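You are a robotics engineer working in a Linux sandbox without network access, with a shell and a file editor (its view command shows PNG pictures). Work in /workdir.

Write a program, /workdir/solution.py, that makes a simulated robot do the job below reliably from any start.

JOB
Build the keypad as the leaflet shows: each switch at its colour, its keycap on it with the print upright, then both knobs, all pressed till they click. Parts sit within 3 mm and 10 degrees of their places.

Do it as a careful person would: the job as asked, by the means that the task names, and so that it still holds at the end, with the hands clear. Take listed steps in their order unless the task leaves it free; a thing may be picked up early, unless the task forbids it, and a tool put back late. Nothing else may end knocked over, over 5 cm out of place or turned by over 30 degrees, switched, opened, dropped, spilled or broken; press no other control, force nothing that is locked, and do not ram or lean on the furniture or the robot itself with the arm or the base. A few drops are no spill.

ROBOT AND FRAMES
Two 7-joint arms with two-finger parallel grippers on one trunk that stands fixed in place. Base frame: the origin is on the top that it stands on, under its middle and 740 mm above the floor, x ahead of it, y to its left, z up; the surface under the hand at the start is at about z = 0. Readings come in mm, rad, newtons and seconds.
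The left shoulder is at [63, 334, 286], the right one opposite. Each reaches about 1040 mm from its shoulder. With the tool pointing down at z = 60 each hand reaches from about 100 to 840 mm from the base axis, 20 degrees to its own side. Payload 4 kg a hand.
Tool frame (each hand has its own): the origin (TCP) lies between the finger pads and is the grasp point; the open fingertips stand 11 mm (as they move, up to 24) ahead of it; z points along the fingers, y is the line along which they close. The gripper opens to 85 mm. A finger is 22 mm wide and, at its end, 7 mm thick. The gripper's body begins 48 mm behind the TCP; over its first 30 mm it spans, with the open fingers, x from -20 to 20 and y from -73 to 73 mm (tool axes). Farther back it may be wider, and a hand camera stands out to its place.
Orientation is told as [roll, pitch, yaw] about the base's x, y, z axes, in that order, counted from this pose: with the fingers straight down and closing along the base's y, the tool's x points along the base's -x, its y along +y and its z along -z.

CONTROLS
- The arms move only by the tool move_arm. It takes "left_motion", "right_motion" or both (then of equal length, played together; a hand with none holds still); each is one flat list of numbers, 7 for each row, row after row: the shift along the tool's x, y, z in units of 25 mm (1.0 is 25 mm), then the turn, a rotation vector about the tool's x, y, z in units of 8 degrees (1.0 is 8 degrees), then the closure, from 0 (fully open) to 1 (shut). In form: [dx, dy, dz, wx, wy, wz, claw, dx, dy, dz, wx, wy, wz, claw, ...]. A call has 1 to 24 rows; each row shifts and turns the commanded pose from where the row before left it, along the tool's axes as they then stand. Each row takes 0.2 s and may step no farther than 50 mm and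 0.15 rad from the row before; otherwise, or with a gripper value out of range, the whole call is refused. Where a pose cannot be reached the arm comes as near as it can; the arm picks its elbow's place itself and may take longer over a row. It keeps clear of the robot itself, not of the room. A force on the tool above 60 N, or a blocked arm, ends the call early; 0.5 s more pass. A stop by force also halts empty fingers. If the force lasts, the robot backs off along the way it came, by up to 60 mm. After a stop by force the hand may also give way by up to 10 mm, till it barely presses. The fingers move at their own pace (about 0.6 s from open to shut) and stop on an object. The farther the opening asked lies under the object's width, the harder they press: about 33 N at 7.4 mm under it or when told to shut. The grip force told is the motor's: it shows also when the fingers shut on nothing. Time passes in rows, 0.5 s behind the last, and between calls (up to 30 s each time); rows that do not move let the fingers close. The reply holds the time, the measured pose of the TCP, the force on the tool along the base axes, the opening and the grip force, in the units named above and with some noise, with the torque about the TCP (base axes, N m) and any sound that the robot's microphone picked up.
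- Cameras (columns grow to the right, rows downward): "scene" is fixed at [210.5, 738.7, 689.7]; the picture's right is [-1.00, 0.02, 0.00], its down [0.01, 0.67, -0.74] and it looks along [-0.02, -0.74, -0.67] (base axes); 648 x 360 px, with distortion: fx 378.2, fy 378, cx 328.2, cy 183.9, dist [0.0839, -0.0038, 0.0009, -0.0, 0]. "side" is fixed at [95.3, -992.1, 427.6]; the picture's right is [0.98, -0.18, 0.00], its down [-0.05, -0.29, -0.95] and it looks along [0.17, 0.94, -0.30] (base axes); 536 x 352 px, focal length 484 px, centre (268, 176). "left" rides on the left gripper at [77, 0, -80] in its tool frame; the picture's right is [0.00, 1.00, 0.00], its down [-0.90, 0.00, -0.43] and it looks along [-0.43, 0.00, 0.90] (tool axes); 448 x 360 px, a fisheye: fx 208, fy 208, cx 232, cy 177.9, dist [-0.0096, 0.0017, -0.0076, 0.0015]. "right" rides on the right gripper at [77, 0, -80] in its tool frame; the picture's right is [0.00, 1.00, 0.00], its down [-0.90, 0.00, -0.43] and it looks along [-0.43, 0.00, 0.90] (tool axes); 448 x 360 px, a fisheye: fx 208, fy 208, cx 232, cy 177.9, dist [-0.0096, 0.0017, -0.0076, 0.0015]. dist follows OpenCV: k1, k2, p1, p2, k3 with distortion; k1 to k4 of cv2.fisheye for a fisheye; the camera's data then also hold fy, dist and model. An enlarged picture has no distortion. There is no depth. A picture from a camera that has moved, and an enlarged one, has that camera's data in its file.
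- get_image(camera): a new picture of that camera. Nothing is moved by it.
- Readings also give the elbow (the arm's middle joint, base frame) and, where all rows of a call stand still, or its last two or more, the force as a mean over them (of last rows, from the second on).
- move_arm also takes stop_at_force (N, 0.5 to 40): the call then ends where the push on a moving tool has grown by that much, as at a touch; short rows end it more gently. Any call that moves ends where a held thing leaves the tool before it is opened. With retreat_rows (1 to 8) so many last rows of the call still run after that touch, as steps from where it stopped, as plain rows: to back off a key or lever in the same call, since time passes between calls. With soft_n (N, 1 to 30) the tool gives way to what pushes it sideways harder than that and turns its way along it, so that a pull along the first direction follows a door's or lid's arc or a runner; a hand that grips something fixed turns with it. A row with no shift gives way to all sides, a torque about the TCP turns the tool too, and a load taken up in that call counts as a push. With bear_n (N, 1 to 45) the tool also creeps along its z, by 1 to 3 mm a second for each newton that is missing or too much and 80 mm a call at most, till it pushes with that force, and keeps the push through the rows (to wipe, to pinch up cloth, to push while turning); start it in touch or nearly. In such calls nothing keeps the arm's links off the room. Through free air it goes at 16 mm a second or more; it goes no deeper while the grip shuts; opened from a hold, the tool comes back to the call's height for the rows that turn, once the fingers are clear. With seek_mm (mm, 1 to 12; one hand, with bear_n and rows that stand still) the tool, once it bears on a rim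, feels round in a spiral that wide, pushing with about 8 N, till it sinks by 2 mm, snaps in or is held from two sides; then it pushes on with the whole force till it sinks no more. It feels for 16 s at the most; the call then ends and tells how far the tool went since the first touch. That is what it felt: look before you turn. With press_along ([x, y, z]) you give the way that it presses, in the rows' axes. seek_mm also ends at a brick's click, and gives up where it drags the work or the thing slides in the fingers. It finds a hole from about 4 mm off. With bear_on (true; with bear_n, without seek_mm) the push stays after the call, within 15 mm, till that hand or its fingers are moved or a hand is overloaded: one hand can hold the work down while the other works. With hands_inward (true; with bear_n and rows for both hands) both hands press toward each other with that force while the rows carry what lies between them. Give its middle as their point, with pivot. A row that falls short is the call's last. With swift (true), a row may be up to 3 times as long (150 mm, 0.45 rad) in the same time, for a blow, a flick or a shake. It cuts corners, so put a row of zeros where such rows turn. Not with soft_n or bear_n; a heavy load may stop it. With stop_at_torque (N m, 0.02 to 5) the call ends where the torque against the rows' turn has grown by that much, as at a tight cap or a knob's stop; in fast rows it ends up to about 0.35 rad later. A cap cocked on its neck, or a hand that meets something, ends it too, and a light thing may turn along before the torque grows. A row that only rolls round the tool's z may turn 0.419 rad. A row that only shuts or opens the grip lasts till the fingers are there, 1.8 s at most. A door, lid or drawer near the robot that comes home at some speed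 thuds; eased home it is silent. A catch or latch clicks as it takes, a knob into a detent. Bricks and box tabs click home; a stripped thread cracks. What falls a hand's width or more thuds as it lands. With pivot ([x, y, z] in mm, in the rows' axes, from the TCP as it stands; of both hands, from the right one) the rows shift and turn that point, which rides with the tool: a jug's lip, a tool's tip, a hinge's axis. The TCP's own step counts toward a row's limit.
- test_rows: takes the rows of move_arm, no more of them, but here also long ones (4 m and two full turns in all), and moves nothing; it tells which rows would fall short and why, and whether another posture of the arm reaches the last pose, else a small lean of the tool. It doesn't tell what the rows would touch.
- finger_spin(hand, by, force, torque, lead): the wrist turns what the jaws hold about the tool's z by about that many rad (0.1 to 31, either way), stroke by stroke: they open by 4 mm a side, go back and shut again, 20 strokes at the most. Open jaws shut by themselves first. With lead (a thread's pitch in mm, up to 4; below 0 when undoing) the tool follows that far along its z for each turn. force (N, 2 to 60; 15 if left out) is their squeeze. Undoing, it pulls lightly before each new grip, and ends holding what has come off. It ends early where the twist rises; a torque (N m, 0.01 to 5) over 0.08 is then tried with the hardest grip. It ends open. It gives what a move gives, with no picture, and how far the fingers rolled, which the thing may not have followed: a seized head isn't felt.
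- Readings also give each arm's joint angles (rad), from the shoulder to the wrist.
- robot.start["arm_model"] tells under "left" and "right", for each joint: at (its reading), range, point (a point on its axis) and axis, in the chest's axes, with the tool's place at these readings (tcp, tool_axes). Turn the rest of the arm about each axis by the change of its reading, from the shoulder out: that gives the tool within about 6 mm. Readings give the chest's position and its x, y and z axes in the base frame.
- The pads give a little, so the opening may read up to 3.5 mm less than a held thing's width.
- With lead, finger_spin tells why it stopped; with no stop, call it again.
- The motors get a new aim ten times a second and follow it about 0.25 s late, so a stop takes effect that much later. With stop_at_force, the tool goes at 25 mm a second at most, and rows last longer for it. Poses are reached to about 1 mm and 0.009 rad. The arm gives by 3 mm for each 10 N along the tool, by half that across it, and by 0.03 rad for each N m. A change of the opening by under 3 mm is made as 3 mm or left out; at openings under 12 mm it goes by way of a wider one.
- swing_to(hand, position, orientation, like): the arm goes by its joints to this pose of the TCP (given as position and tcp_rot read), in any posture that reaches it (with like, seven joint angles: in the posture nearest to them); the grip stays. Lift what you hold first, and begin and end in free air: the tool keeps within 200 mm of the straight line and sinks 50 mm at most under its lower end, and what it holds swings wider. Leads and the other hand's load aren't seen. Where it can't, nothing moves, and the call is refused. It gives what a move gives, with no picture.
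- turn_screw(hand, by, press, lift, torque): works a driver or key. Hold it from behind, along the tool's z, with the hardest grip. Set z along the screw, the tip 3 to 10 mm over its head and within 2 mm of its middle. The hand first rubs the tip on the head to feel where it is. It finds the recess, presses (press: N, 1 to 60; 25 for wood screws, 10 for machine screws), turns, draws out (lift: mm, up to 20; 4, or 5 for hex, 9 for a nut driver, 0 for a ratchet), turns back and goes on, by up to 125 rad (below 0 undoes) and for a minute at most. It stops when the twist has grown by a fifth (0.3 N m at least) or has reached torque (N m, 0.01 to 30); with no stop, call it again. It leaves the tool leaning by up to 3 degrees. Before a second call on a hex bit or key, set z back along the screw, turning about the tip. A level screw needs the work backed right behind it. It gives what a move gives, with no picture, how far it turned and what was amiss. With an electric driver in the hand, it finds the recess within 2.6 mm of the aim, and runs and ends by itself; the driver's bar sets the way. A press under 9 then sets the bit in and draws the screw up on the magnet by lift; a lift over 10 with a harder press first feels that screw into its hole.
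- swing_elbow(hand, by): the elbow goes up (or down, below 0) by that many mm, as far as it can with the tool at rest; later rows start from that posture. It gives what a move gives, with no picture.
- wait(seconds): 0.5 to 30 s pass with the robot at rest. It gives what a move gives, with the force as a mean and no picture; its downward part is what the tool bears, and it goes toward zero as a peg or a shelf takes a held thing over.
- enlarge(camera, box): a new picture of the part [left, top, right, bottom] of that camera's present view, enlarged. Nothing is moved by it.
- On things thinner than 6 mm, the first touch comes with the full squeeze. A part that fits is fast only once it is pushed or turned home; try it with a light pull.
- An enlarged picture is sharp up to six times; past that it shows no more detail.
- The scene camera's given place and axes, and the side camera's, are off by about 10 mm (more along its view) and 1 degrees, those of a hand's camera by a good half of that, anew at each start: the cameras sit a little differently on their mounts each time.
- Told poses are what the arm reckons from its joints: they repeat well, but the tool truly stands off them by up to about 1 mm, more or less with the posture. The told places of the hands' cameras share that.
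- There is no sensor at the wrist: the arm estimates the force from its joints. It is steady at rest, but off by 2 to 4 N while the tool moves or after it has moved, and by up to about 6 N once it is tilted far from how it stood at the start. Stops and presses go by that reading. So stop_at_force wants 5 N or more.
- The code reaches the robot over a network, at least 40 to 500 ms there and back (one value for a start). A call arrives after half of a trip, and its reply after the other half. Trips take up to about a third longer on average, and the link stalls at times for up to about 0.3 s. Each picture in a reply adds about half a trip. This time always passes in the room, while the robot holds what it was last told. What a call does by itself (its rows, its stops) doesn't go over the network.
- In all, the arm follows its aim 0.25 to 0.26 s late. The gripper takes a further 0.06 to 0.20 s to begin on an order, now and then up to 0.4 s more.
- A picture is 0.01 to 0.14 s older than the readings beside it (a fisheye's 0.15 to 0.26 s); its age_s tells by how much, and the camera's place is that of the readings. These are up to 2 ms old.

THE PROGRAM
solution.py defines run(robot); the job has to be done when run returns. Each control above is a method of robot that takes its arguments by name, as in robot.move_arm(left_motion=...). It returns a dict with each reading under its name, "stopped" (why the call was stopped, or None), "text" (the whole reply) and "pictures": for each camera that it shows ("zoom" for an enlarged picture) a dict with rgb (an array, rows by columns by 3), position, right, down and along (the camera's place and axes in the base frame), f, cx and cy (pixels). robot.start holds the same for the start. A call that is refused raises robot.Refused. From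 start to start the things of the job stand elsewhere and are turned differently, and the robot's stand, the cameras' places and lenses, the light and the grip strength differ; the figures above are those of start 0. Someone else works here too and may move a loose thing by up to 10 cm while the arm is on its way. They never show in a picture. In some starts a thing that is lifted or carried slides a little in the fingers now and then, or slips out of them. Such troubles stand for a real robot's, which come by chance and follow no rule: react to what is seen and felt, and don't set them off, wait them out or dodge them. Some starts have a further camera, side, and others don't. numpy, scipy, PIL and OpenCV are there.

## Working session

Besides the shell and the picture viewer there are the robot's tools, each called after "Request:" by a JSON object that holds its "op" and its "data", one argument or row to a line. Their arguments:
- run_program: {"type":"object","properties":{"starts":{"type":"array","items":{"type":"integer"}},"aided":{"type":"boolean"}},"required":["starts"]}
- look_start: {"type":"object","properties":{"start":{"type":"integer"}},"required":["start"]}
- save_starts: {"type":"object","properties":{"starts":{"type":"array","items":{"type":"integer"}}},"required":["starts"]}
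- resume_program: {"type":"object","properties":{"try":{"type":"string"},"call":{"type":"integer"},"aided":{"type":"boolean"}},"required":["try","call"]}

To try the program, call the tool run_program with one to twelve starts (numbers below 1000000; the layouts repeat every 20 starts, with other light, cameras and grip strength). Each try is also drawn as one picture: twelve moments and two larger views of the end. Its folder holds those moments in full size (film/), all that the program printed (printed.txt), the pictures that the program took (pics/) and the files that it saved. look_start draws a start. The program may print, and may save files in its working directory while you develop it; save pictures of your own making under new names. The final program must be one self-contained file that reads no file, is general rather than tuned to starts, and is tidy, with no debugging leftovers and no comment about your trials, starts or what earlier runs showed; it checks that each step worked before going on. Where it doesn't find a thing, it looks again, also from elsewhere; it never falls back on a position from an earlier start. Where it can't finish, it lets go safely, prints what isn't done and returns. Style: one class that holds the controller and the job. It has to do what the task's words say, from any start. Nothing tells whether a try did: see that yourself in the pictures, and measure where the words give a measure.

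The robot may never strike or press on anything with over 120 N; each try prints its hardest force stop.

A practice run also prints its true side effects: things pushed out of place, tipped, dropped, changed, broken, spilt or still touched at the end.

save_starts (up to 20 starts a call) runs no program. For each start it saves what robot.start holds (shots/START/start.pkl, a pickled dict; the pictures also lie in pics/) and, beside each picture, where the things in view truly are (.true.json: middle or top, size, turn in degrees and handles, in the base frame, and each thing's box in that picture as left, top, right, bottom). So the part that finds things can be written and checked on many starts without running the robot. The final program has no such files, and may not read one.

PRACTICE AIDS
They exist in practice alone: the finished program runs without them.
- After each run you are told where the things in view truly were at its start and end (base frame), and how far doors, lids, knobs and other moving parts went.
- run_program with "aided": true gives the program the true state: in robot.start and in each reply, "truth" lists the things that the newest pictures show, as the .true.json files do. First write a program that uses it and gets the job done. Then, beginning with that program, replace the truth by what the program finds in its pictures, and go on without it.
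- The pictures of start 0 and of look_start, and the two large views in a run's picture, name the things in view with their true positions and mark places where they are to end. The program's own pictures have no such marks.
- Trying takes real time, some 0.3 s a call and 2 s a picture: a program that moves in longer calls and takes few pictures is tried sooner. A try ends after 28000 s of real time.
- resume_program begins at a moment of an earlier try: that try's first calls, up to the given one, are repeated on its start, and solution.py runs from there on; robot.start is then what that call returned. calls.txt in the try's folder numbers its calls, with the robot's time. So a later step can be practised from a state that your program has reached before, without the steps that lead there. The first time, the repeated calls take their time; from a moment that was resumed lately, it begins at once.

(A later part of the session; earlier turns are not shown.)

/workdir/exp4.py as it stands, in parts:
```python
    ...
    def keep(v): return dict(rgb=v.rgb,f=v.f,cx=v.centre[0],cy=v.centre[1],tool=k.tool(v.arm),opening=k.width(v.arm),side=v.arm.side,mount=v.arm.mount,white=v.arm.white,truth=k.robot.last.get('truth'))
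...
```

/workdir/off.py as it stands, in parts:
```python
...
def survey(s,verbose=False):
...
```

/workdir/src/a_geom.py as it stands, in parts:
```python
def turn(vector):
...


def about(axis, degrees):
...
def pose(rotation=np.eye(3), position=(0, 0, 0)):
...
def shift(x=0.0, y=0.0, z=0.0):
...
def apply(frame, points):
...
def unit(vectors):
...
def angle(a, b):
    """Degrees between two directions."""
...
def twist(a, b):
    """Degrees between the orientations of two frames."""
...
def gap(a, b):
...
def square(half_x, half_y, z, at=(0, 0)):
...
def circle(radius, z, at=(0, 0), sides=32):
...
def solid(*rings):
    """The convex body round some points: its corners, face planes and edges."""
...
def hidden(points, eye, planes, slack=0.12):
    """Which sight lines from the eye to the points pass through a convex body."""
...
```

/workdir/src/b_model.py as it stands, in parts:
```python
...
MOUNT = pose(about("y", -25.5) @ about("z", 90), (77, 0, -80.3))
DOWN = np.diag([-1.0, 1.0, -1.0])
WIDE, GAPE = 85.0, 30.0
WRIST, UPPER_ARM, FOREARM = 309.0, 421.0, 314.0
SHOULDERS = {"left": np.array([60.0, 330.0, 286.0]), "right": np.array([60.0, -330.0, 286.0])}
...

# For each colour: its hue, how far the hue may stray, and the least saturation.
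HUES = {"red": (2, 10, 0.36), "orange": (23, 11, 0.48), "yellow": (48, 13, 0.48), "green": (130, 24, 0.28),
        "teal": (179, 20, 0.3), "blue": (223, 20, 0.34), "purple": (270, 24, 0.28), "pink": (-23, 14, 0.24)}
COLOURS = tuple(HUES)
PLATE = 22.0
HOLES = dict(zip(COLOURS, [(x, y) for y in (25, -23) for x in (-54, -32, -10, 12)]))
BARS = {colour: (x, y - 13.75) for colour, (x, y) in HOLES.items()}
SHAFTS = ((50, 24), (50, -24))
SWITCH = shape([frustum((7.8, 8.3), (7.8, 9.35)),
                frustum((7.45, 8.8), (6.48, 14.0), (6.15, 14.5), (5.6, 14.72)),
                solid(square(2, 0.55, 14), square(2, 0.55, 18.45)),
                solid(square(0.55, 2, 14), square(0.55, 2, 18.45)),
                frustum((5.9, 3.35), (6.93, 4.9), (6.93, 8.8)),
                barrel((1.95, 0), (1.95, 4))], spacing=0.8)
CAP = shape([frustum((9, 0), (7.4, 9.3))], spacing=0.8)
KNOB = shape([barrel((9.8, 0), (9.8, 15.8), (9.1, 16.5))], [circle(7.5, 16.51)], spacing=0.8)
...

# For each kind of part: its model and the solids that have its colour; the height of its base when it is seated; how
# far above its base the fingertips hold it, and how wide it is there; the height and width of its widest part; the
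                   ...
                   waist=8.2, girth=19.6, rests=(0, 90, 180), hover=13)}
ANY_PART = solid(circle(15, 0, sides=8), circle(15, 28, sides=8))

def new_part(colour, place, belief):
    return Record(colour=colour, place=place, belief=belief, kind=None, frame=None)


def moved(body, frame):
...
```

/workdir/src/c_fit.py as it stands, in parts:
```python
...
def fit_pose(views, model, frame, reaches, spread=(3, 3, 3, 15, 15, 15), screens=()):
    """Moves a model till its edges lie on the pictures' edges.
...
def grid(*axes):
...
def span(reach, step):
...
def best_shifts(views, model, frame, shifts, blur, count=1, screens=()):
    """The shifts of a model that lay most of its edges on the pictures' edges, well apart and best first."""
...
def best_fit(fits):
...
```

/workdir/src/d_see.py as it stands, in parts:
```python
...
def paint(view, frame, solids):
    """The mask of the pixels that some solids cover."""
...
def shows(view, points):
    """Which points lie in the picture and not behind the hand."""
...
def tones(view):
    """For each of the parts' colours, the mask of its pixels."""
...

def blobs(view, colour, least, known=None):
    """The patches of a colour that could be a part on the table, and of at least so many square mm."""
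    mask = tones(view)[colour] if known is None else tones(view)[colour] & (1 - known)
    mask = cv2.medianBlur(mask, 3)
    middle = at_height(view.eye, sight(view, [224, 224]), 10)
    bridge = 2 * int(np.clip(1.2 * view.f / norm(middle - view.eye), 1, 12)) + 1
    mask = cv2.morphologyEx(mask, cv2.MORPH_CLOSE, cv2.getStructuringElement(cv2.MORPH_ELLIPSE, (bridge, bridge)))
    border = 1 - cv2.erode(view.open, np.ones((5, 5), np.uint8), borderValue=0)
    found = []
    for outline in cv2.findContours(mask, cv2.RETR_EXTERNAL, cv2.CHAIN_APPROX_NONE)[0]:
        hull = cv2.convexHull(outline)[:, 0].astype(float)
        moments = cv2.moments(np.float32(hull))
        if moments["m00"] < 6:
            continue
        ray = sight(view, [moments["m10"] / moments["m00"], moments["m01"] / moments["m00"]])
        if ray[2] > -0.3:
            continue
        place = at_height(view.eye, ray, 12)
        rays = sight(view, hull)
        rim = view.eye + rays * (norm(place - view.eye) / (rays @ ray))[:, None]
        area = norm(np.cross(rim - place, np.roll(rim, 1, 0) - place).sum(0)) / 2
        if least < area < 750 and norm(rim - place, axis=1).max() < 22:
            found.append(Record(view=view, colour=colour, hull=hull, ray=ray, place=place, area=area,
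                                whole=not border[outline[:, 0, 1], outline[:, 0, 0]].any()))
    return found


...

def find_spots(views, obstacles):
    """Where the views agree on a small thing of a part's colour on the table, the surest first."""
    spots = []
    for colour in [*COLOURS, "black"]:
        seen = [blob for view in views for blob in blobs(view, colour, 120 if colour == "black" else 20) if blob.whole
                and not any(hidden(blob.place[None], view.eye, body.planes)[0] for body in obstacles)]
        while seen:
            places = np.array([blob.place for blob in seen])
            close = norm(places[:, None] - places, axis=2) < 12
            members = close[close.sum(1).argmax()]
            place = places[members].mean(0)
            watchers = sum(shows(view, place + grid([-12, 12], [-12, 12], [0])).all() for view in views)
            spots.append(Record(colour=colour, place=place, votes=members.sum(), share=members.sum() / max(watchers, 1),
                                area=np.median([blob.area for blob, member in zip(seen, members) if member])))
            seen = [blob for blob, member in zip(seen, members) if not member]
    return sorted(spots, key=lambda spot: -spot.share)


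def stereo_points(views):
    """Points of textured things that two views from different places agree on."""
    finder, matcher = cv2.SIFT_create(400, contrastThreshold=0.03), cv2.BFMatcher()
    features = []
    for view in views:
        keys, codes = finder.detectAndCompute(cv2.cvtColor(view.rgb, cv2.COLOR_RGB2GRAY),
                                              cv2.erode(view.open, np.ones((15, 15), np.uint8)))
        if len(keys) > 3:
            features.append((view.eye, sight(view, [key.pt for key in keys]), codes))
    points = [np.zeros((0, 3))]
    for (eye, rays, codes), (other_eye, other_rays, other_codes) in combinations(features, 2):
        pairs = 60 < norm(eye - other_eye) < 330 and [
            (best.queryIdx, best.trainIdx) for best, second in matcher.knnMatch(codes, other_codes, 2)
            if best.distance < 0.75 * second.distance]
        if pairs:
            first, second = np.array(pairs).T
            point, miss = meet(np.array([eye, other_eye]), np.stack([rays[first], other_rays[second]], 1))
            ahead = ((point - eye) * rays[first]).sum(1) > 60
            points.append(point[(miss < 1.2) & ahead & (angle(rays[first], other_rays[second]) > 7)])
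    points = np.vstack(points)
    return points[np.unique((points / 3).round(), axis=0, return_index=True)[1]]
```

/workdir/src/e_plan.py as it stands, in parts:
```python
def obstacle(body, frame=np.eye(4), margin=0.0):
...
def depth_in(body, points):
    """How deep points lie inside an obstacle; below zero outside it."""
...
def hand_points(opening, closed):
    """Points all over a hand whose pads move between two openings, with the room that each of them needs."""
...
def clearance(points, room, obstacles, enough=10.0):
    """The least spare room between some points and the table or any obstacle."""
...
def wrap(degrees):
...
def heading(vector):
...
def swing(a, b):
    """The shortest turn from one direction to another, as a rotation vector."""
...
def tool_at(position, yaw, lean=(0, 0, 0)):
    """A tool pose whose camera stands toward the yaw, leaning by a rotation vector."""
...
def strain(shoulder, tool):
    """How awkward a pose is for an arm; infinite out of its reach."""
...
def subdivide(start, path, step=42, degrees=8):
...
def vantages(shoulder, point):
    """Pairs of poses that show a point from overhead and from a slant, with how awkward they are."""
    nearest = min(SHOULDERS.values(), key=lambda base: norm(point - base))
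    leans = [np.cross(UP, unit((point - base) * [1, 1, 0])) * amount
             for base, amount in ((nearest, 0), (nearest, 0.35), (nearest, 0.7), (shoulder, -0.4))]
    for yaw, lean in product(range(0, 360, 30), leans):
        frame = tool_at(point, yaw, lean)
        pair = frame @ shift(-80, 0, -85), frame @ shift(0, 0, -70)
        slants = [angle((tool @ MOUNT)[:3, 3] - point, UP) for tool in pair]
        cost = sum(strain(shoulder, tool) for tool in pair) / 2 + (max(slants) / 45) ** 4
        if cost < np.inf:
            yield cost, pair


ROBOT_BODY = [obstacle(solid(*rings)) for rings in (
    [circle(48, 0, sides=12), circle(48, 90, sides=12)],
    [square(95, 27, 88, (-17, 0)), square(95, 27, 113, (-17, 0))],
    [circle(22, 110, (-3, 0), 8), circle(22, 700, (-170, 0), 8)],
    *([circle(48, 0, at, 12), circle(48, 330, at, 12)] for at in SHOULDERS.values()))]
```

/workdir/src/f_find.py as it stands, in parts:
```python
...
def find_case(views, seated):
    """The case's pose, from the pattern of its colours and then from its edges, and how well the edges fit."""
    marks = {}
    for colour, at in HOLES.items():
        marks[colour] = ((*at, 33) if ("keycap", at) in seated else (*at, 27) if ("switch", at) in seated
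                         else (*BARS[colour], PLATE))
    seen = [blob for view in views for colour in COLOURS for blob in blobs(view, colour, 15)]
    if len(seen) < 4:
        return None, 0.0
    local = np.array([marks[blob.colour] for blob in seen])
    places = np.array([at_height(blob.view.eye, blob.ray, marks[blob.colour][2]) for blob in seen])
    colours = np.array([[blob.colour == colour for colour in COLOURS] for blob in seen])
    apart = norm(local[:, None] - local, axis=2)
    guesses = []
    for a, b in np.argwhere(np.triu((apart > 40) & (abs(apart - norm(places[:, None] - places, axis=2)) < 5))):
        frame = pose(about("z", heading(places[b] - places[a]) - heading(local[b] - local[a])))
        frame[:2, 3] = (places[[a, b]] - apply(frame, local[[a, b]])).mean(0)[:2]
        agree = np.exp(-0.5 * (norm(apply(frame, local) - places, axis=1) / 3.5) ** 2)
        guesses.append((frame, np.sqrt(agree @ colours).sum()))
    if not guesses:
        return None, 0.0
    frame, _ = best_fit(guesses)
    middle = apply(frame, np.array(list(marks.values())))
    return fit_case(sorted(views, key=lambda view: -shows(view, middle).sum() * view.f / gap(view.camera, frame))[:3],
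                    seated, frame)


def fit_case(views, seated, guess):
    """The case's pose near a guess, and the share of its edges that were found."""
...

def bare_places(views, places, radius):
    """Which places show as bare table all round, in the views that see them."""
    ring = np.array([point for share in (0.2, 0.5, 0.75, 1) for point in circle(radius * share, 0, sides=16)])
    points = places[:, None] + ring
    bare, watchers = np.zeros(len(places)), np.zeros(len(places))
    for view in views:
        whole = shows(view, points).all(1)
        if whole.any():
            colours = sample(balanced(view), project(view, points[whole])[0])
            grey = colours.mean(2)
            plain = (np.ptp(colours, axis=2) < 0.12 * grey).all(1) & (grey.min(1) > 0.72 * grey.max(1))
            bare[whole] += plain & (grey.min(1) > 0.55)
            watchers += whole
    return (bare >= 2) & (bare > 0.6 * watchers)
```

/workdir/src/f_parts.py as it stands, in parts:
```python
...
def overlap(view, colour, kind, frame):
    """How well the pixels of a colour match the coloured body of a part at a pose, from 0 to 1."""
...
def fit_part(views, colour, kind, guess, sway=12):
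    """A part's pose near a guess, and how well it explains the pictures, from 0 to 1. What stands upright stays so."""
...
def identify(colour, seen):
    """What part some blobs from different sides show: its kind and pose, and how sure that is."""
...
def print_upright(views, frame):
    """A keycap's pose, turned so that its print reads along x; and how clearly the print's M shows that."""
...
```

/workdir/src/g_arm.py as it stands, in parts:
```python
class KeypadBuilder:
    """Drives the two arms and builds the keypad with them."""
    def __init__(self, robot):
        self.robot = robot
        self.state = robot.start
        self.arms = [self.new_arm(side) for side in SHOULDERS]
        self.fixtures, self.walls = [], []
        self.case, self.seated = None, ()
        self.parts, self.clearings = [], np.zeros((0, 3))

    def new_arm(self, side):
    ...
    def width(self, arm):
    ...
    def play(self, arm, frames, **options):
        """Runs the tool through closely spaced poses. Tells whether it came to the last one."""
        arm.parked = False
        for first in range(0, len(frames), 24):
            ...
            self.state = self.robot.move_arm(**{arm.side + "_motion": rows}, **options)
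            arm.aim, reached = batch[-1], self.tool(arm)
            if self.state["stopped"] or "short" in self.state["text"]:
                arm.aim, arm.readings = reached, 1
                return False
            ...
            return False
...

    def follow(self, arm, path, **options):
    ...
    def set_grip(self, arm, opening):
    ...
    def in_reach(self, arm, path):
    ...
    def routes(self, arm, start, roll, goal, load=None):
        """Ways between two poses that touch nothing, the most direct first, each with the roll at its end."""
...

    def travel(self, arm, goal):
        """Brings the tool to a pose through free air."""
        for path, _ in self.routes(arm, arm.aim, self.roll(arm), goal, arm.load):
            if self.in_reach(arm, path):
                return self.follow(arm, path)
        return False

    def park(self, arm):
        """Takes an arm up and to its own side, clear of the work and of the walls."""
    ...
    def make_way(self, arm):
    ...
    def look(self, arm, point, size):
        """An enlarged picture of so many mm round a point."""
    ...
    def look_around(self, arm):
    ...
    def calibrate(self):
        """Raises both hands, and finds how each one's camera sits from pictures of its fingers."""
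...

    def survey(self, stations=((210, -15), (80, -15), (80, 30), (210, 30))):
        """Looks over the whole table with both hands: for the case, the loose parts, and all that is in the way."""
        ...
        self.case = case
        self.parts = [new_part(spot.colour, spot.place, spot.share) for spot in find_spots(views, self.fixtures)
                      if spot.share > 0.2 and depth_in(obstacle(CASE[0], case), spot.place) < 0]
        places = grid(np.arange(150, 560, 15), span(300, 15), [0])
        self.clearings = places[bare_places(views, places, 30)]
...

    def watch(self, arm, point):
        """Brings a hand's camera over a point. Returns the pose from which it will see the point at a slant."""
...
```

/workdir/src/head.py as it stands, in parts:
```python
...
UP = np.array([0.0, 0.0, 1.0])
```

```bash
cd /workdir && python - <<'P'
t=open('src/b_model.py').read()
a=t.index("# For each kind of part"); b=t.index("ANY_PART")
t=t[:a]+'''# For each kind of part: its model, its hull and the solids that have its colour; the height of its base when seated,
# how far over that it hovers, and how far over that it rests before it is pressed; the heights above its base at which
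# the fingertips may hold it; the height of its widest part; its symmetry; and the tilts at which it lies still.
KINDS = {
    "switch": Record(name="switch", model=SWITCH, hull=solid(SWITCH.corners), tinted=SWITCH.solids[:4], seat=13.7,
                     hover=11, loose=3.2, tips=(10.5, 11.6), waist=8.8, period=90, rests=(0, 39, 76, 104, 138)),
    "keycap": Record(name="keycap", model=CAP, hull=CAP.solids[0], tinted=CAP.solids, seat=28.4,
                     hover=8, loose=3.2, tips=(2.7, 4.2, 5.7), waist=3.0, period=90, rests=(0, 100, 180)),
    "knob": Record(name="knob", model=KNOB, hull=solid(circle(10, 0, sides=12), circle(10, 16.5, sides=12)),
                   tinted=KNOB.solids, seat=25.0, hover=13, loose=4.5, tips=(5.0, 8.0), waist=8.2, period=30,
                   rests=(0, 90, 180))}
STEPS = [Record(kind=KINDS[name], colour=colour, at=at) for name in ("switch", "keycap") for colour, at in HOLES.items()]
STEPS += [Record(kind=KINDS["knob"], colour="black", at=at) for at in SHAFTS]
'''+t[b:]
t=t.replace("WIDE, GAPE = 85.0, 30.0\n","WIDE, GAPE, TIP = 85.0, 30.0, 24.3\n")
t=t.replace("belief=belief, kind=None, frame=None)","belief=belief, kind=None, frame=None, tried=[])")
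open('src/b_model.py','w').write(t)

t=open('src/d_see.py').read()
t=t.replace('''def blobs(view, colour, least, known=None):
    """The patches of a colour that could be a part on the table, and of at least so many square mm."""
    mask = tones(view)[colour] if known is None else tones(view)[colour] & (1 - known)
    mask = cv2.medianBlur(mask, 3)
''','''def blobs(view, colour, known=()):
    """The patches of a colour that could be a part on the table, apart from some known bodies of that colour."""
    mask = cv2.medianBlur(tones(view)[colour] & (1 - paint(view, np.eye(4), known)), 3)
    least = 120 if colour == "black" else 18
''')
t=t.replace('''def find_spots(views, obstacles):''','''def find_spots(views, colour, known, obstacles):''')
a=t.index("    spots = []\n"); b=t.index("def stereo_points")
t=t[:a]+'''    seen = [blob for view in views for blob in blobs(view, colour, known)
            if blob.whole and in_sight(blob.place, view.eye, obstacles)]
    spots = []
    while seen:
        places = np.array([blob.place for blob in seen])
        close = norm(places[:, None] - places, axis=2) < 12
        members = close[close.sum(1).argmax()]
        place = places[members].mean(0)
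        watchers = sum(shows(view, place + grid([-12, 12], [-12, 12], [0])).all() for view in views)
        spots.append(new_part(colour, place, min(members.sum() / max(watchers, 2), 1)))
        seen = [blob for blob, member in zip(seen, members) if not member]
    return spots


'''+t[b:]
t=t.replace('''"""Where the views agree on a small thing of a part's colour on the table, the surest first."""''','''"""The places where some views show a small thing of one colour, each with the share of them that do."""''')
t=t.replace('''def find_spots(''','''def in_sight(point, eye, obstacles):
    return not any(hidden(point[None], eye, body.planes)[0] for body in obstacles)


def find_spots(''')
open('src/d_see.py','w').write(t)

t=open('src/f_find.py').read()
t=t.replace("blobs(view, colour, 15)","blobs(view, colour)")
t=t.replace('''def bare_places(''','''def case_patches(case, seated, colour):
    """Bodies round what has a part's colour on the case."""
    places = SHAFTS if colour == "black" else [HOLES[colour]]
    bodies = [solid(square(11, 11, PLATE, at), square(10, 10, KINDS[name].seat + 17, at))
              for name, at in seated if at in places]
    flats = ([square(9, 9, PLATE, at) for at in HOLES.values()] if colour == "black"
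             else [square(8.5, 3.7, PLATE, BARS[colour])])
    return [moved(body, case) for body in bodies + [solid(flat, flat - UP) for flat in flats]]


def bare_places(''')
open('src/f_find.py','w').write(t)

t=open('src/e_plan.py').read()
t=t.replace('''        pair = frame @ shift(-80, 0, -85), frame @ shift(0, 0, -70)
        slants = [angle((tool @ MOUNT)[:3, 3] - point, UP) for tool in pair]
        cost = sum(strain(shoulder, tool) for tool in pair) / 2 + (max(slants) / 45) ** 4
        if cost < np.inf:
            yield cost, pair
''','''        for side in (-1, 1):
            pair = frame @ shift(-85, side * 55, -80), frame @ shift(0, 0, -60)
            slants = [angle((tool @ MOUNT)[:3, 3] - point, UP) for tool in pair]
            cost = sum(strain(shoulder, tool) for tool in pair) / 2 + (max(slants) / 45) ** 4
            if cost < np.inf:
                yield cost, pair
''').replace("show a point from overhead and from a slant,","show a point from two sides,")
open('src/e_plan.py','w').write(t)
P
cat > src/f_plan.py <<'P'
def holds(kind, frame):
    """The ways to take a part that lies at a pose.

    Each has the tool's pose and opening, the part's pose in the shut hand, the turns on its seat at which it can be
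    put in from that hold (none if it must be set down first), and a measure of how poor a way it is.
    """
    corners, waist = apply(frame, kind.model.corners), apply(frame, (0, 0, kind.waist))
    floor = corners[:, 2].min()
    for spin in range(0, 360, kind.period):
        turned = frame @ pose(about("z", spin))
        axis, ways = turned[:3, 1], []
        if angle(frame[:3, 2], UP) < 62:
            spins = range(0, 360, kind.period) if kind.name != "keycap" else [spin]
            ways += [(turned @ pose(DOWN, (0, 0, tips + TIP)), turned, spins if rank < 2 else (), rank)
                     for rank, tips in enumerate(kind.tips)]
        if abs(axis[2]) < 0.65:
            level = unit(axis * [1, 1, 0])
            settled = shift(*waist) @ pose(turn(swing(axis, level))) @ shift(*-waist) @ turned
            for tilt, (rank, depth) in product(range(-30, 61, 15), enumerate((3, 0.5, -2))):
                tool = pose(about("z", heading(level) - 90) @ DOWN @ about("y", tilt), waist) @ shift(z=depth - TIP)
                ways.append((tool, settled, (), 1.5 + 6 * abs(axis[2]) + 0.7 * rank))
        for (tool, settled, spins, cost), (aside, spare) in product(ways, ((0, 10), (0, 6), (-6, 7), (6, 7))):
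            tool = tool @ shift(aside)
            lowest = apply(tool, [(-9.6, 0, TIP), (9.6, 0, TIP)])[:, 2].min()
            cost += abs(aside) / 3 + (10 - spare) / 3 + 2 * max(floor + 9 - lowest, 0) * (floor > 2.3 and kind.name == "switch")
            opening = round(2 * abs((corners - waist) @ tool[:3, 1]).max() + spare)
            yield Record(tool=tool, opening=opening, held=inv(tool) @ settled, spins=spins, cost=cost, free=None)


def support(kind, frame):
    """What a part that is raised or propped up may be lying on."""
    corners = apply(frame, kind.model.corners)
    top = corners[:, 2].min()
    propped = kind.name == "keycap" and 5 < angle(frame[:3, 2], UP) < 60
    if propped:
        top = np.sort(corners[:, 2])[:4].max()
    body = obstacle(solid(circle(45, -20, frame[:2, 3], 8), circle(45, max(top, -5), frame[:2, 3], 8)))
    if propped:
        body.planes = np.vstack([body.planes, inv(frame)[2]])
    return body


def resting_tilts(kind, held):
    """The tilts of the tool about its closing line at which a held part would lie still, each with the part's tilt."""
    lean = np.degrees(np.arctan2(-held[0, 2], -held[2, 2]))
    found = {(wrap(side * rest - lean), rest) for rest in kind.rests for side in (-1, 1)}
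    return [(tilt, rest) for tilt, rest in found if -38 < tilt < 62]


def set_down(kind, held, place, yaw, tilt):
    """The tool's pose that stands a held part on the table at a place."""
    tool = tool_at((0, 0, 0), yaw) @ pose(about("y", tilt))
    waist, floor = apply(tool @ held, (0, 0, kind.waist)), apply(tool @ held, kind.hull.corners)[:, 2].min()
    return shift(*place - [waist[0], waist[1], floor]) @ tool


def has_room(tool, opening, closed, way, obstacles, spare=0.3):
    """Whether a hand can come to a pose along a way, and move its fingers there, without touching anything."""
    points, room = hand_points(opening, closed)
    return all(clearance(apply(tool, points) + way * back, room, obstacles, spare + 1) > spare for back in (0, 8, 20))
P
python - <<'P'
t=open('/workdir/src/g_arm.py').read()
a=t.index("        self.parts = [new_part(spot"); b=t.index("        places = grid(")
t=t[:a]+'''        self.parts = []
        for colour in [*COLOURS, "black"]:
            spots = find_spots(views, colour, case_patches(case, self.seated, colour), self.fixtures)
            if colour == "black":
                spots = [spot for spot in spots if spot.belief > 0.5 and not self.neighbours(spot, 19)]
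            self.parts += [spot for spot in spots if spot.belief > 0.2]
'''+t[b:]
t=t[:t.index("    def watch(")]+'''    def neighbours(self, part, reach):
        return sorted((other for other in self.parts if other is not part and norm(other.place - part.place) < reach),
                      key=lambda other: norm(other.place - part.place))

    def can_see_from(self, tool, point, obstacles):
        points, room = hand_points(GAPE, GAPE)
        return (clearance(apply(tool, points), room, obstacles) > 5
                and in_sight(point + 12 * UP, (tool @ MOUNT)[:3, 3], ROBOT_BODY + self.fixtures))

    def watch(self, point, shunned):
        """Pictures of a point from two sides, by the hand that gets there best and not from the shunned poses."""
        options = [(cost + norm(arm.shoulder - point) / 300 + (1.5 if arm.parked else twist(pair[0], arm.aim) / 200)
                    + 5 * sum(twist(pair[0], tool) < 50 for tool in shunned), arm, pair)
                   for arm in self.arms for cost, pair in vantages(arm.shoulder, point)]
        obstacles, refused = self.obstacles(), []
        for _, arm, (first, second) in sorted(options, key=lambda option: option[0]):
            if len(refused) < 16 and not any(other is arm and twist(first, tool) < 12 for other, tool in refused) and all(
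                    self.can_see_from(tool, point, obstacles) for tool in (first, second)):
                self.make_way(arm)
                self.set_grip(arm, GAPE)
                if self.travel(arm, first, then=[second]):
                    views = [self.look(arm, point, 75)]
                    if self.follow(arm, [second]):
                        shunned.append(first)
                        return views + [self.look(arm, point, 75)]
                refused.append((arm, first))
        return []

    def inspect(self, part):
        """Finds out what a part is and how it lies. Forgets it if it is not there."""
        shunned = []
        for _ in range(3):
            known = case_patches(self.case, self.seated, part.colour)
            seen = [min(blobs(view, part.colour, known), key=lambda blob: norm(blob.place - part.place), default=None)
                    for view in self.watch(part.place, shunned)]
            if not any(seen):
                break
            if all(blob and blob.whole for blob in seen):
                kind, frame, sureness = identify(part.colour, seen)
                margin = 1
                if kind.name == "keycap" and angle(frame[:3, 2], UP) < 62:
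                    frame, margin = print_upright([blob.view for blob in seen], frame)
                if sureness < 0.35:
                    break
                if sureness > 0.6 and margin > 0.12:
                    part.kind, part.frame, part.place = kind, frame, apply(frame, (0, 0, kind.waist))
                    twins = [other for other in self.neighbours(part, 12) if other.colour == part.colour]
                    self.forget(*twins)
                    return True
            part.place = next(blob for blob in seen if blob).place
        self.forget(part)
        return False

    def forget(self, *parts):
        self.parts = [part for part in self.parts if not any(part is other for other in parts)]

    def find(self, step):
        """The loose part for a step, freshly looked at."""
        for stations in (None, STATIONS, OTHER_STATIONS):
            if stations and not self.survey(stations):
                continue
            likely = [part for part in self.parts if part.colour == step.colour
                      and (part.kind is None or part.kind is step.kind)]
            for part in sorted(likely, key=lambda part: self.doubt(part, step)):
                if any(part is other for other in self.parts) and self.inspect(part) and part.kind is step.kind:
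                    return part
        return None

    def doubt(self, part, step):
        """Ranks the spots that may be a step's part: like parts tend to lie together, and not far from the case."""
        alike = [norm(place - part.place) for kind, place in self.sources if kind is step.kind]
        return (part.kind is None) * (2 - part.belief + (np.mean(alike or [0]) + norm(part.place - self.case[:3, 3])) / 400)
'''
t=t.replace('''    def survey(self, stations=((210, -15), (80, -15), (80, 30), (210, 30))):''','''    def survey(self, stations):''')
t=t.replace('''        self.parts, self.clearings = [], np.zeros((0, 3))
''','''        self.parts, self.sources, self.clearings = [], [], np.zeros((0, 3))
        self.clicked = False
''')
t=t.replace('''            arm.aim, reached = batch[-1], self.tool(arm)
''','''            arm.aim, reached = batch[-1], self.tool(arm)
            self.clicked |= "snap" in self.state["text"]
''')
t=t.replace('''    def travel(self, arm, goal):
        """Brings the tool to a pose through free air."""
        for path, _ in self.routes(arm, arm.aim, self.roll(arm), goal, arm.load):
            if self.in_reach(arm, path):
''','''    def travel(self, arm, goal, then=()):
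        """Brings the tool to a pose through free air, in such a way that it could go on through some more."""
        for path, _ in self.routes(arm, arm.aim, self.roll(arm), goal, arm.load):
            if self.in_reach(arm, path + list(then)):
''')
open('/workdir/src/g_arm.py','w').write(t)
t=open('/workdir/src/b_model.py').read()
t=t.replace('''
# For each colour''','''STATIONS = ((210, -15), (80, -15), (80, 30), (210, 30))
OTHER_STATIONS = ((290, -25), (140, -30), (40, 5), (140, 20), (290, 10))

# For each colour''',1)
open('/workdir/src/b_model.py','w').write(t)
P
cat > src/h_job.py <<'P'
    # Planning

    def seat(self, step, spin, held):
        """The tool's pose that has a held part on its seat."""
        return self.case @ shift(*step.at, step.kind.seat) @ pose(about("z", spin)) @ inv(held)

    def landings(self, arm, part, held, tilt, step):
        """Tool poses that set a held part down on bare table, the best for taking it up again first."""
        obstacles = self.obstacles(but=part)
        space = np.min([-depth_in(body, self.clearings + 10 * UP) for body in obstacles], axis=0)
        fitters = [other for other in self.arms if step is None or self.ease(other, apply(self.case, (*step.at, 55))) < 12]
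        costs = [min(self.ease(other, place + 30 * UP) for other in fitters or self.arms)
                 + self.ease(arm, place + 30 * UP) + 60 / room + norm(place - part.place) / 500 if room > 22 else np.inf
                 for place, room in zip(self.clearings, space)]
        places = []
        for cost, place in sorted(zip(costs, self.clearings), key=lambda item: item[0]):
            if cost < np.inf and len(places) < 6 and all(norm(place - other) > 40 for _, other in places):
                places.append((cost, place))
        tools = [(cost, set_down(part.kind, held, place, yaw, tilt)) for cost, place in places for yaw in range(0, 360, 30)]
        tools = [(cost + strain(arm.shoulder, tool), tool) for cost, tool in tools]
        return (tool for cost, tool in sorted(tools, key=lambda item: item[0])
                if cost < np.inf and has_room(tool, GAPE, 15, UP, obstacles))

    def ease(self, arm, point):
        return strain(arm.shoulder, tool_at(point, heading(point - arm.shoulder)))

    def plans(self, part, step, obstacles):
        """Ways to take a part and put it in, or else to set it down more handily; the best first."""
        options = []
        for hold, arm in product(list(holds(part.kind, part.frame)), self.arms):
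            cost = hold.cost + strain(arm.shoulder, hold.tool) + 1.5 * arm.parked
            cost += 12 * sum(twist(hold.tool, tool) < 25 and gap(hold.tool, tool) < 20 for tool in part.tried)
            if cost < np.inf:
                for spin in hold.spins if step else ():
                    goal = self.seat(step, spin, hold.held)
                    options.append((cost + strain(arm.shoulder, goal) + twist(hold.tool, goal) / 200, arm, hold, spin, None))
                options += [(cost + 10 + rest / 8 + (tilt / 35) ** 2, arm, hold, None, tilt)
                            for tilt, rest in resting_tilts(part.kind, hold.held)]
        around = self.obstacles(but=part)
        for cost, arm, hold, spin, tilt in sorted(options, key=lambda option: option[0]):
            if cost < np.inf and hold.free is None:
                hold.free = has_room(hold.tool, hold.opening, 15, -hold.tool[:3, 2], obstacles)
            if cost < np.inf and hold.free:
                if tilt is None:
                    goals = [self.seat(step, spin, hold.held)]
                    goals = [goal for goal in goals if has_room(goal, 24, 15, UP, around)]
                else:
                    goals = islice(self.landings(arm, part, hold.held, tilt, step), 2)
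                yield from (Record(arm=arm, part=part, hold=hold, held=hold.held, spin=spin, tilt=tilt, goal=goal)
                            for goal in goals)

    def rehearse(self, plan):
        """Whether the arm can go through a plan from where it is. Notes the roll at which the part is to be taken."""
        arm, tool = plan.arm, plan.hold.tool
        self.make_way(arm)
        self.set_grip(arm, min(arm.opening, GAPE))
        before, lifted, over = tool @ shift(z=-22), shift(z=30) @ tool, shift(z=40) @ plan.goal
        for there, roll in islice(self.routes(arm, arm.aim, self.roll(arm), before), 3):
            if self.in_reach(arm, there + [tool]):
                return any(self.in_reach(arm, there + [tool, lifted] + onward + [shift(z=-8) @ plan.goal])
                           for onward, _ in islice(self.routes(arm, lifted, roll, over, plan), 3))
        return False

    def choose(self, part, step, nudging=False):
        """The best plan for a part that the arm can go through. If nudging, the fingers may brush other loose parts."""
        obstacles = self.obstacles(but=part)[:-len(self.parts) + 1 or None] if nudging else self.obstacles(but=part)
        refused = []
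        for plan in self.plans(part, step, obstacles + [support(part.kind, part.frame)]):
            if not any(other.arm is plan.arm and twist(other.hold.tool, plan.hold.tool) < 8
                       and twist(other.goal, plan.goal) < 8 and gap(other.goal, plan.goal) < 20 for other in refused):
                if self.rehearse(plan):
                    return plan
                refused.append(plan)
                if len(refused) > 24:
                    break
        return None

    # Handling

    def feel(self, arm, goal, force=7, step=2.0):
        """Moves slowly to a pose, or till something is in the way. Tells how far from the pose the tool ended."""
        self.play(arm, subdivide(arm.aim, [goal], step) + [goal], stop_at_force=force)
        return gap(self.tool(arm), goal)

    def rise(self, arm, height):
        return self.follow(arm, [shift(z=height) @ arm.aim])

    def let_go(self, arm):
        """Opens the fingers a little and draws them back."""
        arm.load, arm.aim = None, self.tool(arm)
        self.set_grip(arm, round(self.width(arm) + 9))
        self.follow(arm, [arm.aim @ shift(z=-14), shift(z=12) @ arm.aim @ shift(z=-14)])

    def has_load(self, arm):
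        """Whether the hand still holds its part. If not, the part is to be looked for under the hand."""
        if arm.load and abs(self.width(arm) - arm.load.width) > 5:
            part = arm.load.part
            part.place, part.frame = apply(self.tool(arm), (0, 0, TIP)) * [1, 1, 0] + 12 * UP, None
            arm.load = None
            self.set_grip(arm, GAPE)
        return arm.load is not None

    def take(self, plan):
        """Has a last look at a part from two sides, grips it and lifts it."""
        arm, part, kind = plan.arm, plan.part, plan.part.kind
        tool, views = plan.hold.tool, []
        before, obstacles = tool @ shift(z=-22), self.obstacles()
        self.set_grip(arm, plan.hold.opening)
        for aside in ((-70, 0, -45), (-40, 50, -45), (-40, -50, -45), (0, 0, -60)):
            glance = before @ shift(*aside)
            if not views and self.can_see_from(glance, part.place, obstacles) and self.travel(arm, glance, [before, tool]):
                views.append(self.look(arm, part.place, 50))
        if not self.travel(arm, before, [tool]):
            part.tried.append(tool)
            return False
        views.append(self.look(arm, part.place, 45))
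        views = [view for view in views if in_sight(part.place, view.eye, ROBOT_BODY)]
        frame, sureness = best_fit(fit_part(views, part.colour, kind, guess, 4) for guess in [part.frame] + best_shifts(
            views, kind.model, part.frame, grid(*[span(3, 0.6)] * 3), 0.5))
        if sureness < 0.6 or fit_part(views[-1:], part.colour, kind, frame, 1)[1] < 0.55:
            part.tried.append(tool)
            return False
        settled = frame @ inv(part.frame) @ tool @ plan.held
        tool = frame @ inv(part.frame) @ tool
        self.follow(arm, [tool @ shift(z=-15)])
        if self.feel(arm, tool) > 2.5:
            part.tried.append(tool)
            self.follow(arm, [tool @ shift(z=-25)])
            return False
        self.set_grip(arm, 0)
        if not 11.5 < self.width(arm) < 23:
            part.tried.append(tool)
            self.set_grip(arm, plan.hold.opening)
            self.follow(arm, [tool @ shift(z=-25)])
            return False
        held = plan.held.copy()
        held[[0, 2], 3] += (apply(inv(self.tool(arm)) @ settled, (0, 0, kind.waist)) - apply(held, (0, 0, kind.waist)))[[0, 2]]
        arm.load = Record(part=part, held=held, width=self.width(arm))
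        self.sources.append((kind, part.place))
        if plan.tilt is None:
            arm.load.seen = self.seen_in_hand(arm)
        self.rise(arm, 30)
        return self.has_load(arm)

    def seen_in_hand(self, arm):
        """Where a held part seems to be in the hand, if it can only slide along the fingers."""
        kind, tool = arm.load.part.kind, self.tool(arm)
        frame = tool @ arm.load.held
        views = [self.look(arm, apply(frame, (0, 0, kind.waist)), 45)]
        guesses = [frame] + best_shifts(views, kind.model, frame, span(9, 0.3)[:, None] * frame[:3, 2], 0.3, 2)
        frame, share = best_fit(fit_pose(views, kind.model, guess, (0.8, 0.5, 0.3), (0.03, 0.3, 3, 1, 1, 1))
                                for guess in guesses)
        return inv(tool) @ frame, share

    def put_down(self, arm, step, tilt=None, goal=None):
        """Stands the held part on bare table."""
        part, held = arm.load.part, arm.load.held
        if tilt is None:
            tilt, _ = min(resting_tilts(part.kind, held), key=lambda item: item[1])
        for tool in islice(self.landings(arm, part, held, tilt, step), 12):
            if goal is not None:
                tool, goal = goal, None
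            there = self.travel(arm, shift(z=40) @ tool, [tool]) and self.follow(arm, [shift(z=20) @ tool])
            if not self.has_load(arm):
                return
            if there:
                if self.feel(arm, shift(z=-0.8) @ tool) < 9:
                    break
                self.rise(arm, 25)
                self.clearings = self.clearings[norm(self.clearings - apply(tool @ held, (0, 0, 0)), axis=1) > 25]
        part.place, part.frame, part.tried = apply(self.tool(arm) @ held, (0, 0, part.kind.waist)), None, []
        self.let_go(arm)

    def track_case(self, arm, step, size):
        """Finds the case again from where the hand is, near where it was last seen."""
        target = np.array([*step.at, PLATE])
        view = self.look(arm, apply(self.case, (target + [0, 0, PLATE]) / 2 if size > 130 else target), size)
        case, share = fit_case([view], self.seated, self.case)
        if share > 0.55:
            self.case = case
        return share > 0.55

    def search_case(self, arm):
        """Looks round from higher up for a case that has been moved."""
        views = []
        for height in (130, 100):
            self.travel(arm, shift(z=height) @ arm.aim)
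            views += self.look_around(arm)
            case, share = find_case(views, self.seated)
            if share > 0.5:
                self.case = case
                return True
        return False

    def hover(self, arm, step, spin):
        """Brings the held part just over its seat, with the case freshly measured."""
        for _ in range(3):
            seat = self.seat(step, spin, arm.load.held)
            if not (has_room(seat, 24, 15, UP, self.obstacles(but=arm.load.part))
                    and self.travel(arm, shift(z=40) @ seat, [shift(z=-8) @ seat]) and self.has_load(arm)):
                return False
            if self.track_case(arm, step, 170):
                self.follow(arm, [shift(z=step.kind.hover + 5) @ self.seat(step, spin, arm.load.held)])
                if not self.has_load(arm) or self.track_case(arm, step, 110):
                    return self.has_load(arm)
            if not (self.search_case(arm) and self.has_load(arm)):
                return False
        return False

    def press(self, arm, bottom):
        """Pushes down on a part that is to end with the tool at a pose, harder each time, till it clicks."""
        for force, pace in ((25, 1.0), (40, 1.0), (40, 2.5)):
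            if not self.clicked:
                self.feel(arm, shift(z=-force * 0.3 - 5) @ bottom, force, pace)
        if not self.state["stopped"]:
            self.follow(arm, [shift(z=self.tool(arm)[2, 3] - arm.aim[2, 3]) @ arm.aim])

    def insert(self, arm, step, spin):
        """Puts the held part on its seat and presses it home. Tells whether it was left there."""
        kind, load = step.kind, arm.load
        for offset in ((0, 0), (0, 0), (0.9, 0), (-0.9, 0), (0, 0.9), (0, -0.9), (1.8, 0), (-1.8, 0)):
            if not self.hover(arm, step, spin):
                return False
            (first, clear), (now, still) = load.seen, self.seen_in_hand(arm)
            if gap(first, now) > 0.8 or still < 0.6 * clear:
                return False
            seat = self.seat(step, spin, load.held) @ shift(*offset)
            self.clicked = False
            self.follow(arm, [shift(z=kind.hover) @ seat])
            self.feel(arm, shift(z=-2.5) @ seat, 7, 1.0)
            if not self.has_load(arm):
                return False
            if self.tool(arm)[2, 3] - seat[2, 3] < kind.loose:
                self.press(arm, seat)
                self.let_go(arm)
                return True
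            self.rise(arm, 12)
        return False

    def is_in(self, arm, step):
        """Whether a step's part shows on its seat."""
        frame = self.case @ shift(*step.at, step.kind.seat)
        view = self.look(arm, apply(frame, (0, 0, step.kind.waist)), 50)
        return overlap(view, step.colour, step.kind, frame) > 0.55

    def press_with_tips(self, arm, step, spin):
        """Presses a part that sits loose on its seat with the shut fingertips."""
        self.set_grip(arm, 0)
        top = self.seat(step, spin, pose(DOWN, (0, 0, TIP + step.kind.model.corners[:, 2].max())))
        self.follow(arm, [shift(z=8) @ top])
        self.press(arm, top)
        self.rise(arm, 25)
        self.set_grip(arm, GAPE)

    # The job

    def plan_for(self, part, step):
        """A plan for a part, or for a neighbour that is in its way."""
        for other in self.neighbours(part, 48):
            if other.frame is None and any(other is known for known in self.parts):
                self.inspect(other)
        plan = self.choose(part, step)
        for other in self.neighbours(part, 48):
            plan = plan or other.frame is not None and self.choose(other, None)
        return plan or self.choose(part, step, nudging=True)

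    def fit(self, step):
        """Gets one part onto the case. Tells whether it clicked home."""
        for _ in range(12):
            part = self.find(step)
            plan = part and self.plan_for(part, step)
            if not plan:
                return False
            arm = plan.arm
            if not self.take(plan):
                continue
            if plan.tilt is not None:
                self.put_down(arm, step if plan.part is part else None, plan.tilt, plan.goal)
            elif self.insert(arm, step, plan.spin):
                if not self.clicked and self.is_in(arm, step):
                    self.press_with_tips(arm, step, plan.spin)
                if self.is_in(arm, step):
                    self.forget(part)
                    self.seated += ((step.kind.name, step.at),)
                    return self.clicked
                part.place, part.frame = apply(self.case, (*step.at, 30)), None
            elif self.has_load(arm):
                self.put_down(arm, step)
        return False

    def build(self):
        """Does the whole job. Returns the steps that are not done."""
        self.calibrate()
        if not any(self.survey(stations) for stations in (STATIONS, OTHER_STATIONS)):
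            return STEPS
        undone = []
        for step in STEPS:
            if any(other.at == step.at for other in undone) or not self.fit(step):
                undone.append(step)
        for arm in self.arms:
            self.park(arm)
        return undone
P
cat > final.py <<'P'
def run(robot):
    for step in KeypadBuilder(robot).build():
        print(f"Not done: the {step.colour} {step.kind.name} is not clicked home.")
P
cat > dev.py <<'P'
import pickle,time,functools,traceback,os
def p6(T): return np.r_[T[:3,3],np.degrees(Rotation.from_matrix(T[:3,:3]).as_rotvec())].round(1)
def run(robot):
    np.set_printoptions(suppress=True,linewidth=200,precision=1)
    log=open('log.txt','w',buffering=1); S=Record(calls=0,depth=0,pics=0,last=robot.start,t0=time.time())
    def say(*a): print('%4d'%S.calls,' '*S.depth,*a,file=log)
    class R:
        Refused=robot.Refused; start=robot.start
        def __getattr__(s,n):
            def f(**a):
                S.calls+=1
                try: r=getattr(robot,n)(**a)
                except robot.Refused as e: say('REFUSED',n,e); raise
                if n=='test_rows':
                    if 'short' in r['text']: say('~',r['text'][:150])
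                    return r
                S.last=r
                if n=='move_arm':
                    h='left' if 'left_motion' in a else 'right'
                    ex=[l[:130] for l in r['text'].split('\n') if not l.startswith(('left_','right_','chest','time','truth'))]
                    if ex or 'stop_at_force' in a: say('>',h,r[h+'_position'],'F',r[h+'_force'],'w',r[h+'_grip_width'],a.get('stop_at_force',''),[e[:22] if 'as much as' in e or 'changed by' in e else e for e in ex])
                return r
            return f
    def short(x):
        if isinstance(x,np.ndarray): return str(p6(x)) if x.shape==(4,4) else str(x.round(1)) if x.size<7 else '[..]'
        if isinstance(x,Record):
            d=vars(x)
            if 'side' in d: return x.side
            if 'at' in d: return f'{x.colour}-{x.kind.name}'
            if 'belief' in d: return f"{x.colour}@{x.place.round()}"+(f" {x.kind.name} T{angle(x.frame[:3,2],UP):.0f}" if x.frame is not None else '')
            if 'hold' in d: return f"PLAN {x.arm.side} {x.part.colour} lean{angle(x.hold.tool[:3,2],-UP):.0f} yaw{heading(x.hold.tool[:3,0]):.0f} open{x.hold.opening} cost{x.hold.cost:.1f} held{p6(x.held)} spin{x.spin} tilt{x.tilt and round(x.tilt)} goal{x.goal[:3,3].round()}"
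            if 'name' in d: return x.name
            return 'rec'
        if isinstance(x,(tuple,list)): return '('+' '.join(map(short,x[:4]))+')'
        return '%.2f'%x if isinstance(x,float) else str(x)
    k=KeypadBuilder(R())
    def wrap_(n,pre):
        f=getattr(k,n)
        def g(*a,**kw):
            if pre: say(n,*map(short,a)); S.depth+=1
            r=f(*a,**kw)
            if pre: S.depth-=1
            if not pre or r is not None: say('=',n,*([] if pre else map(short,a)),'->',short(r))
            return r
        setattr(k,n,g)
    for n in ('fit','survey','take','insert','put_down','search_case','press_with_tips'): wrap_(n,True)
    for n in ('inspect','choose','seen_in_hand','is_in','feel'): wrap_(n,False)
    G=globals()
    def wrapf(n,fmt):
        f=G[n]
        def g(*a,**kw):
            r=f(*a,**kw); say('.',n,fmt(r,a)); return r
        G[n]=g
    wrapf('find_mount',lambda r,a:(p6(inv(MOUNT)@r[0]),round(r[1],2)))
    wrapf('identify',lambda r,a:short(r)); wrapf('print_upright',lambda r,a:round(r[1],2))
    wrapf('fit_case',lambda r,a:short(r))
    pic=k.picture; keep=[]
    def picture(arm,c,h):
        v=pic(arm,c,h); S.pics+=1
        keep.append(dict(call=S.calls,jpg=cv2.imencode('.jpg',v.rgb,[1,97])[1],f=v.f,cx=v.centre[0],cy=v.centre[1],tool=k.tool(arm),opening=k.width(arm),side=arm.side,mount=arm.mount,white=arm.white,truth=S.last.get('truth'),case=k.case,seated=k.seated,held=arm.load and arm.load.held))
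        return v
    k.picture=picture
    try:
        un=k.build(); print('undone',[short(s) for s in un],'calls',S.calls,'real',round(time.time()-S.t0))
    except Exception:
        traceback.print_exc(); say(traceback.format_exc())
    pickle.dump(keep,open('views.pkl','wb'))
P
./mk.sh dev.py && python -c "import solution" && cat > t3.py <<'P'
from off import *
k=KINDS['switch']
for lean in (0,20,-30):
    held=pose(about('y',lean)@DOWN,(0,0,30))
    for tilt,rest in resting_tilts(k,held): print(lean,round(tilt),rest,round(angle((set_down(k,held,np.zeros(3),40,tilt)@held)[:3,2],UP)))
t=time.time(); print(len(list(holds(KINDS['knob'],np.eye(4)))),time.time()-t)
P
python t3.py
```

```text
0 0 0 0
0 39 39 39
20 -20 0 0
20 19 39 39
20 56 76 76
-30 -9 39 39
-30 30 0 0
1104 0.03142714500427246
```

Request:
{"op": "run_program", "data": {
  "starts": [4],
  "aided": true
}}

```text
start 4: the program ran to its end; ended at 750 s after 731 calls; force stops 0; side effects: none; picture: runs/011_start4/film.png
truly, at the start (base frame, mm): keypad case middle [284.0, 80.0, 18.0], turned -176.0 degrees; red key switch middle [436.0, 251.0, 9.0], turned 14.0 degrees; red keycap middle [321.0, -124.0, 11.0], turned -155.0 degrees; orange key switch middle [161.0, 129.0, 9.0], turned 25.0 degrees; orange keycap middle [278.0, -87.0, 11.0], turned 50.0 degrees; yellow key switch middle [390.0, 186.0, 9.0], turned 61.0 degrees; yellow keycap middle [413.0, -15.0, 5.0], turned 152.0 degrees; green key switch middle [280.0, 417.0, 9.0], turned 147.0 degrees; green keycap middle [172.0, -87.0, 5.0], turned -62.0 degrees; teal key switch middle [181.0, 224.0, 9.0], turned -101.0 degrees; teal keycap middle [167.0, -40.0, 5.0], turned -151.0 degrees; blue key switch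 middle [392.0, 254.0, 9.0], turned 102.0 degrees; blue keycap middle [469.0, -144.0, 5.0], turned -115.0 degrees; purple key switch middle [249.0, 301.0, 9.0], turned -98.0 degrees; purple keycap middle [215.0, -73.0, 5.0], turned 5.0 degrees; pink key switch middle [450.0, 376.0, 9.0], turned 15.0 degrees
truly, at the end (base frame, mm): keypad case middle [282.0, 81.0, 18.0], turned -176.0 degrees; red key switch middle [338.0, 60.0, 23.0], turned 4.0 degrees; red keycap middle [338.0, 60.0, 33.0], turned -176.0 degrees; orange key switch middle [316.0, 58.0, 23.0], turned 4.0 degrees; orange keycap middle [316.0, 58.0, 33.0], turned -176.0 degrees; yellow key switch middle [294.0, 57.0, 23.0], turned 94.0 degrees; yellow keycap middle [294.0, 57.0, 33.0], turned -176.0 degrees; green key switch middle [272.0, 55.0, 23.0], turned -86.0 degrees; green keycap middle [272.0, 55.0, 33.0], turned -176.0 degrees; teal key switch middle [335.0, 107.0, 23.0], turned -86.0 degrees; teal keycap middle [335.0, 107.0, 33.0], turned -176.0 degrees; blue key switch middle [313.0, 106.0, 23.0], turned 94.0 degrees; blue keycap middle [313.0, 106.0, 33.0], turned -176.0 degrees; purple key switch middle [291.0, 104.0, 23.0], turned -86.0 degrees; purple keycap middle [291.0, 104.0, 33.0], turned -176.0 degrees; pink key switch middle [269.0, 103.0, 23.0], turned 94.0 degrees
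undone [] calls 731 real 667
```

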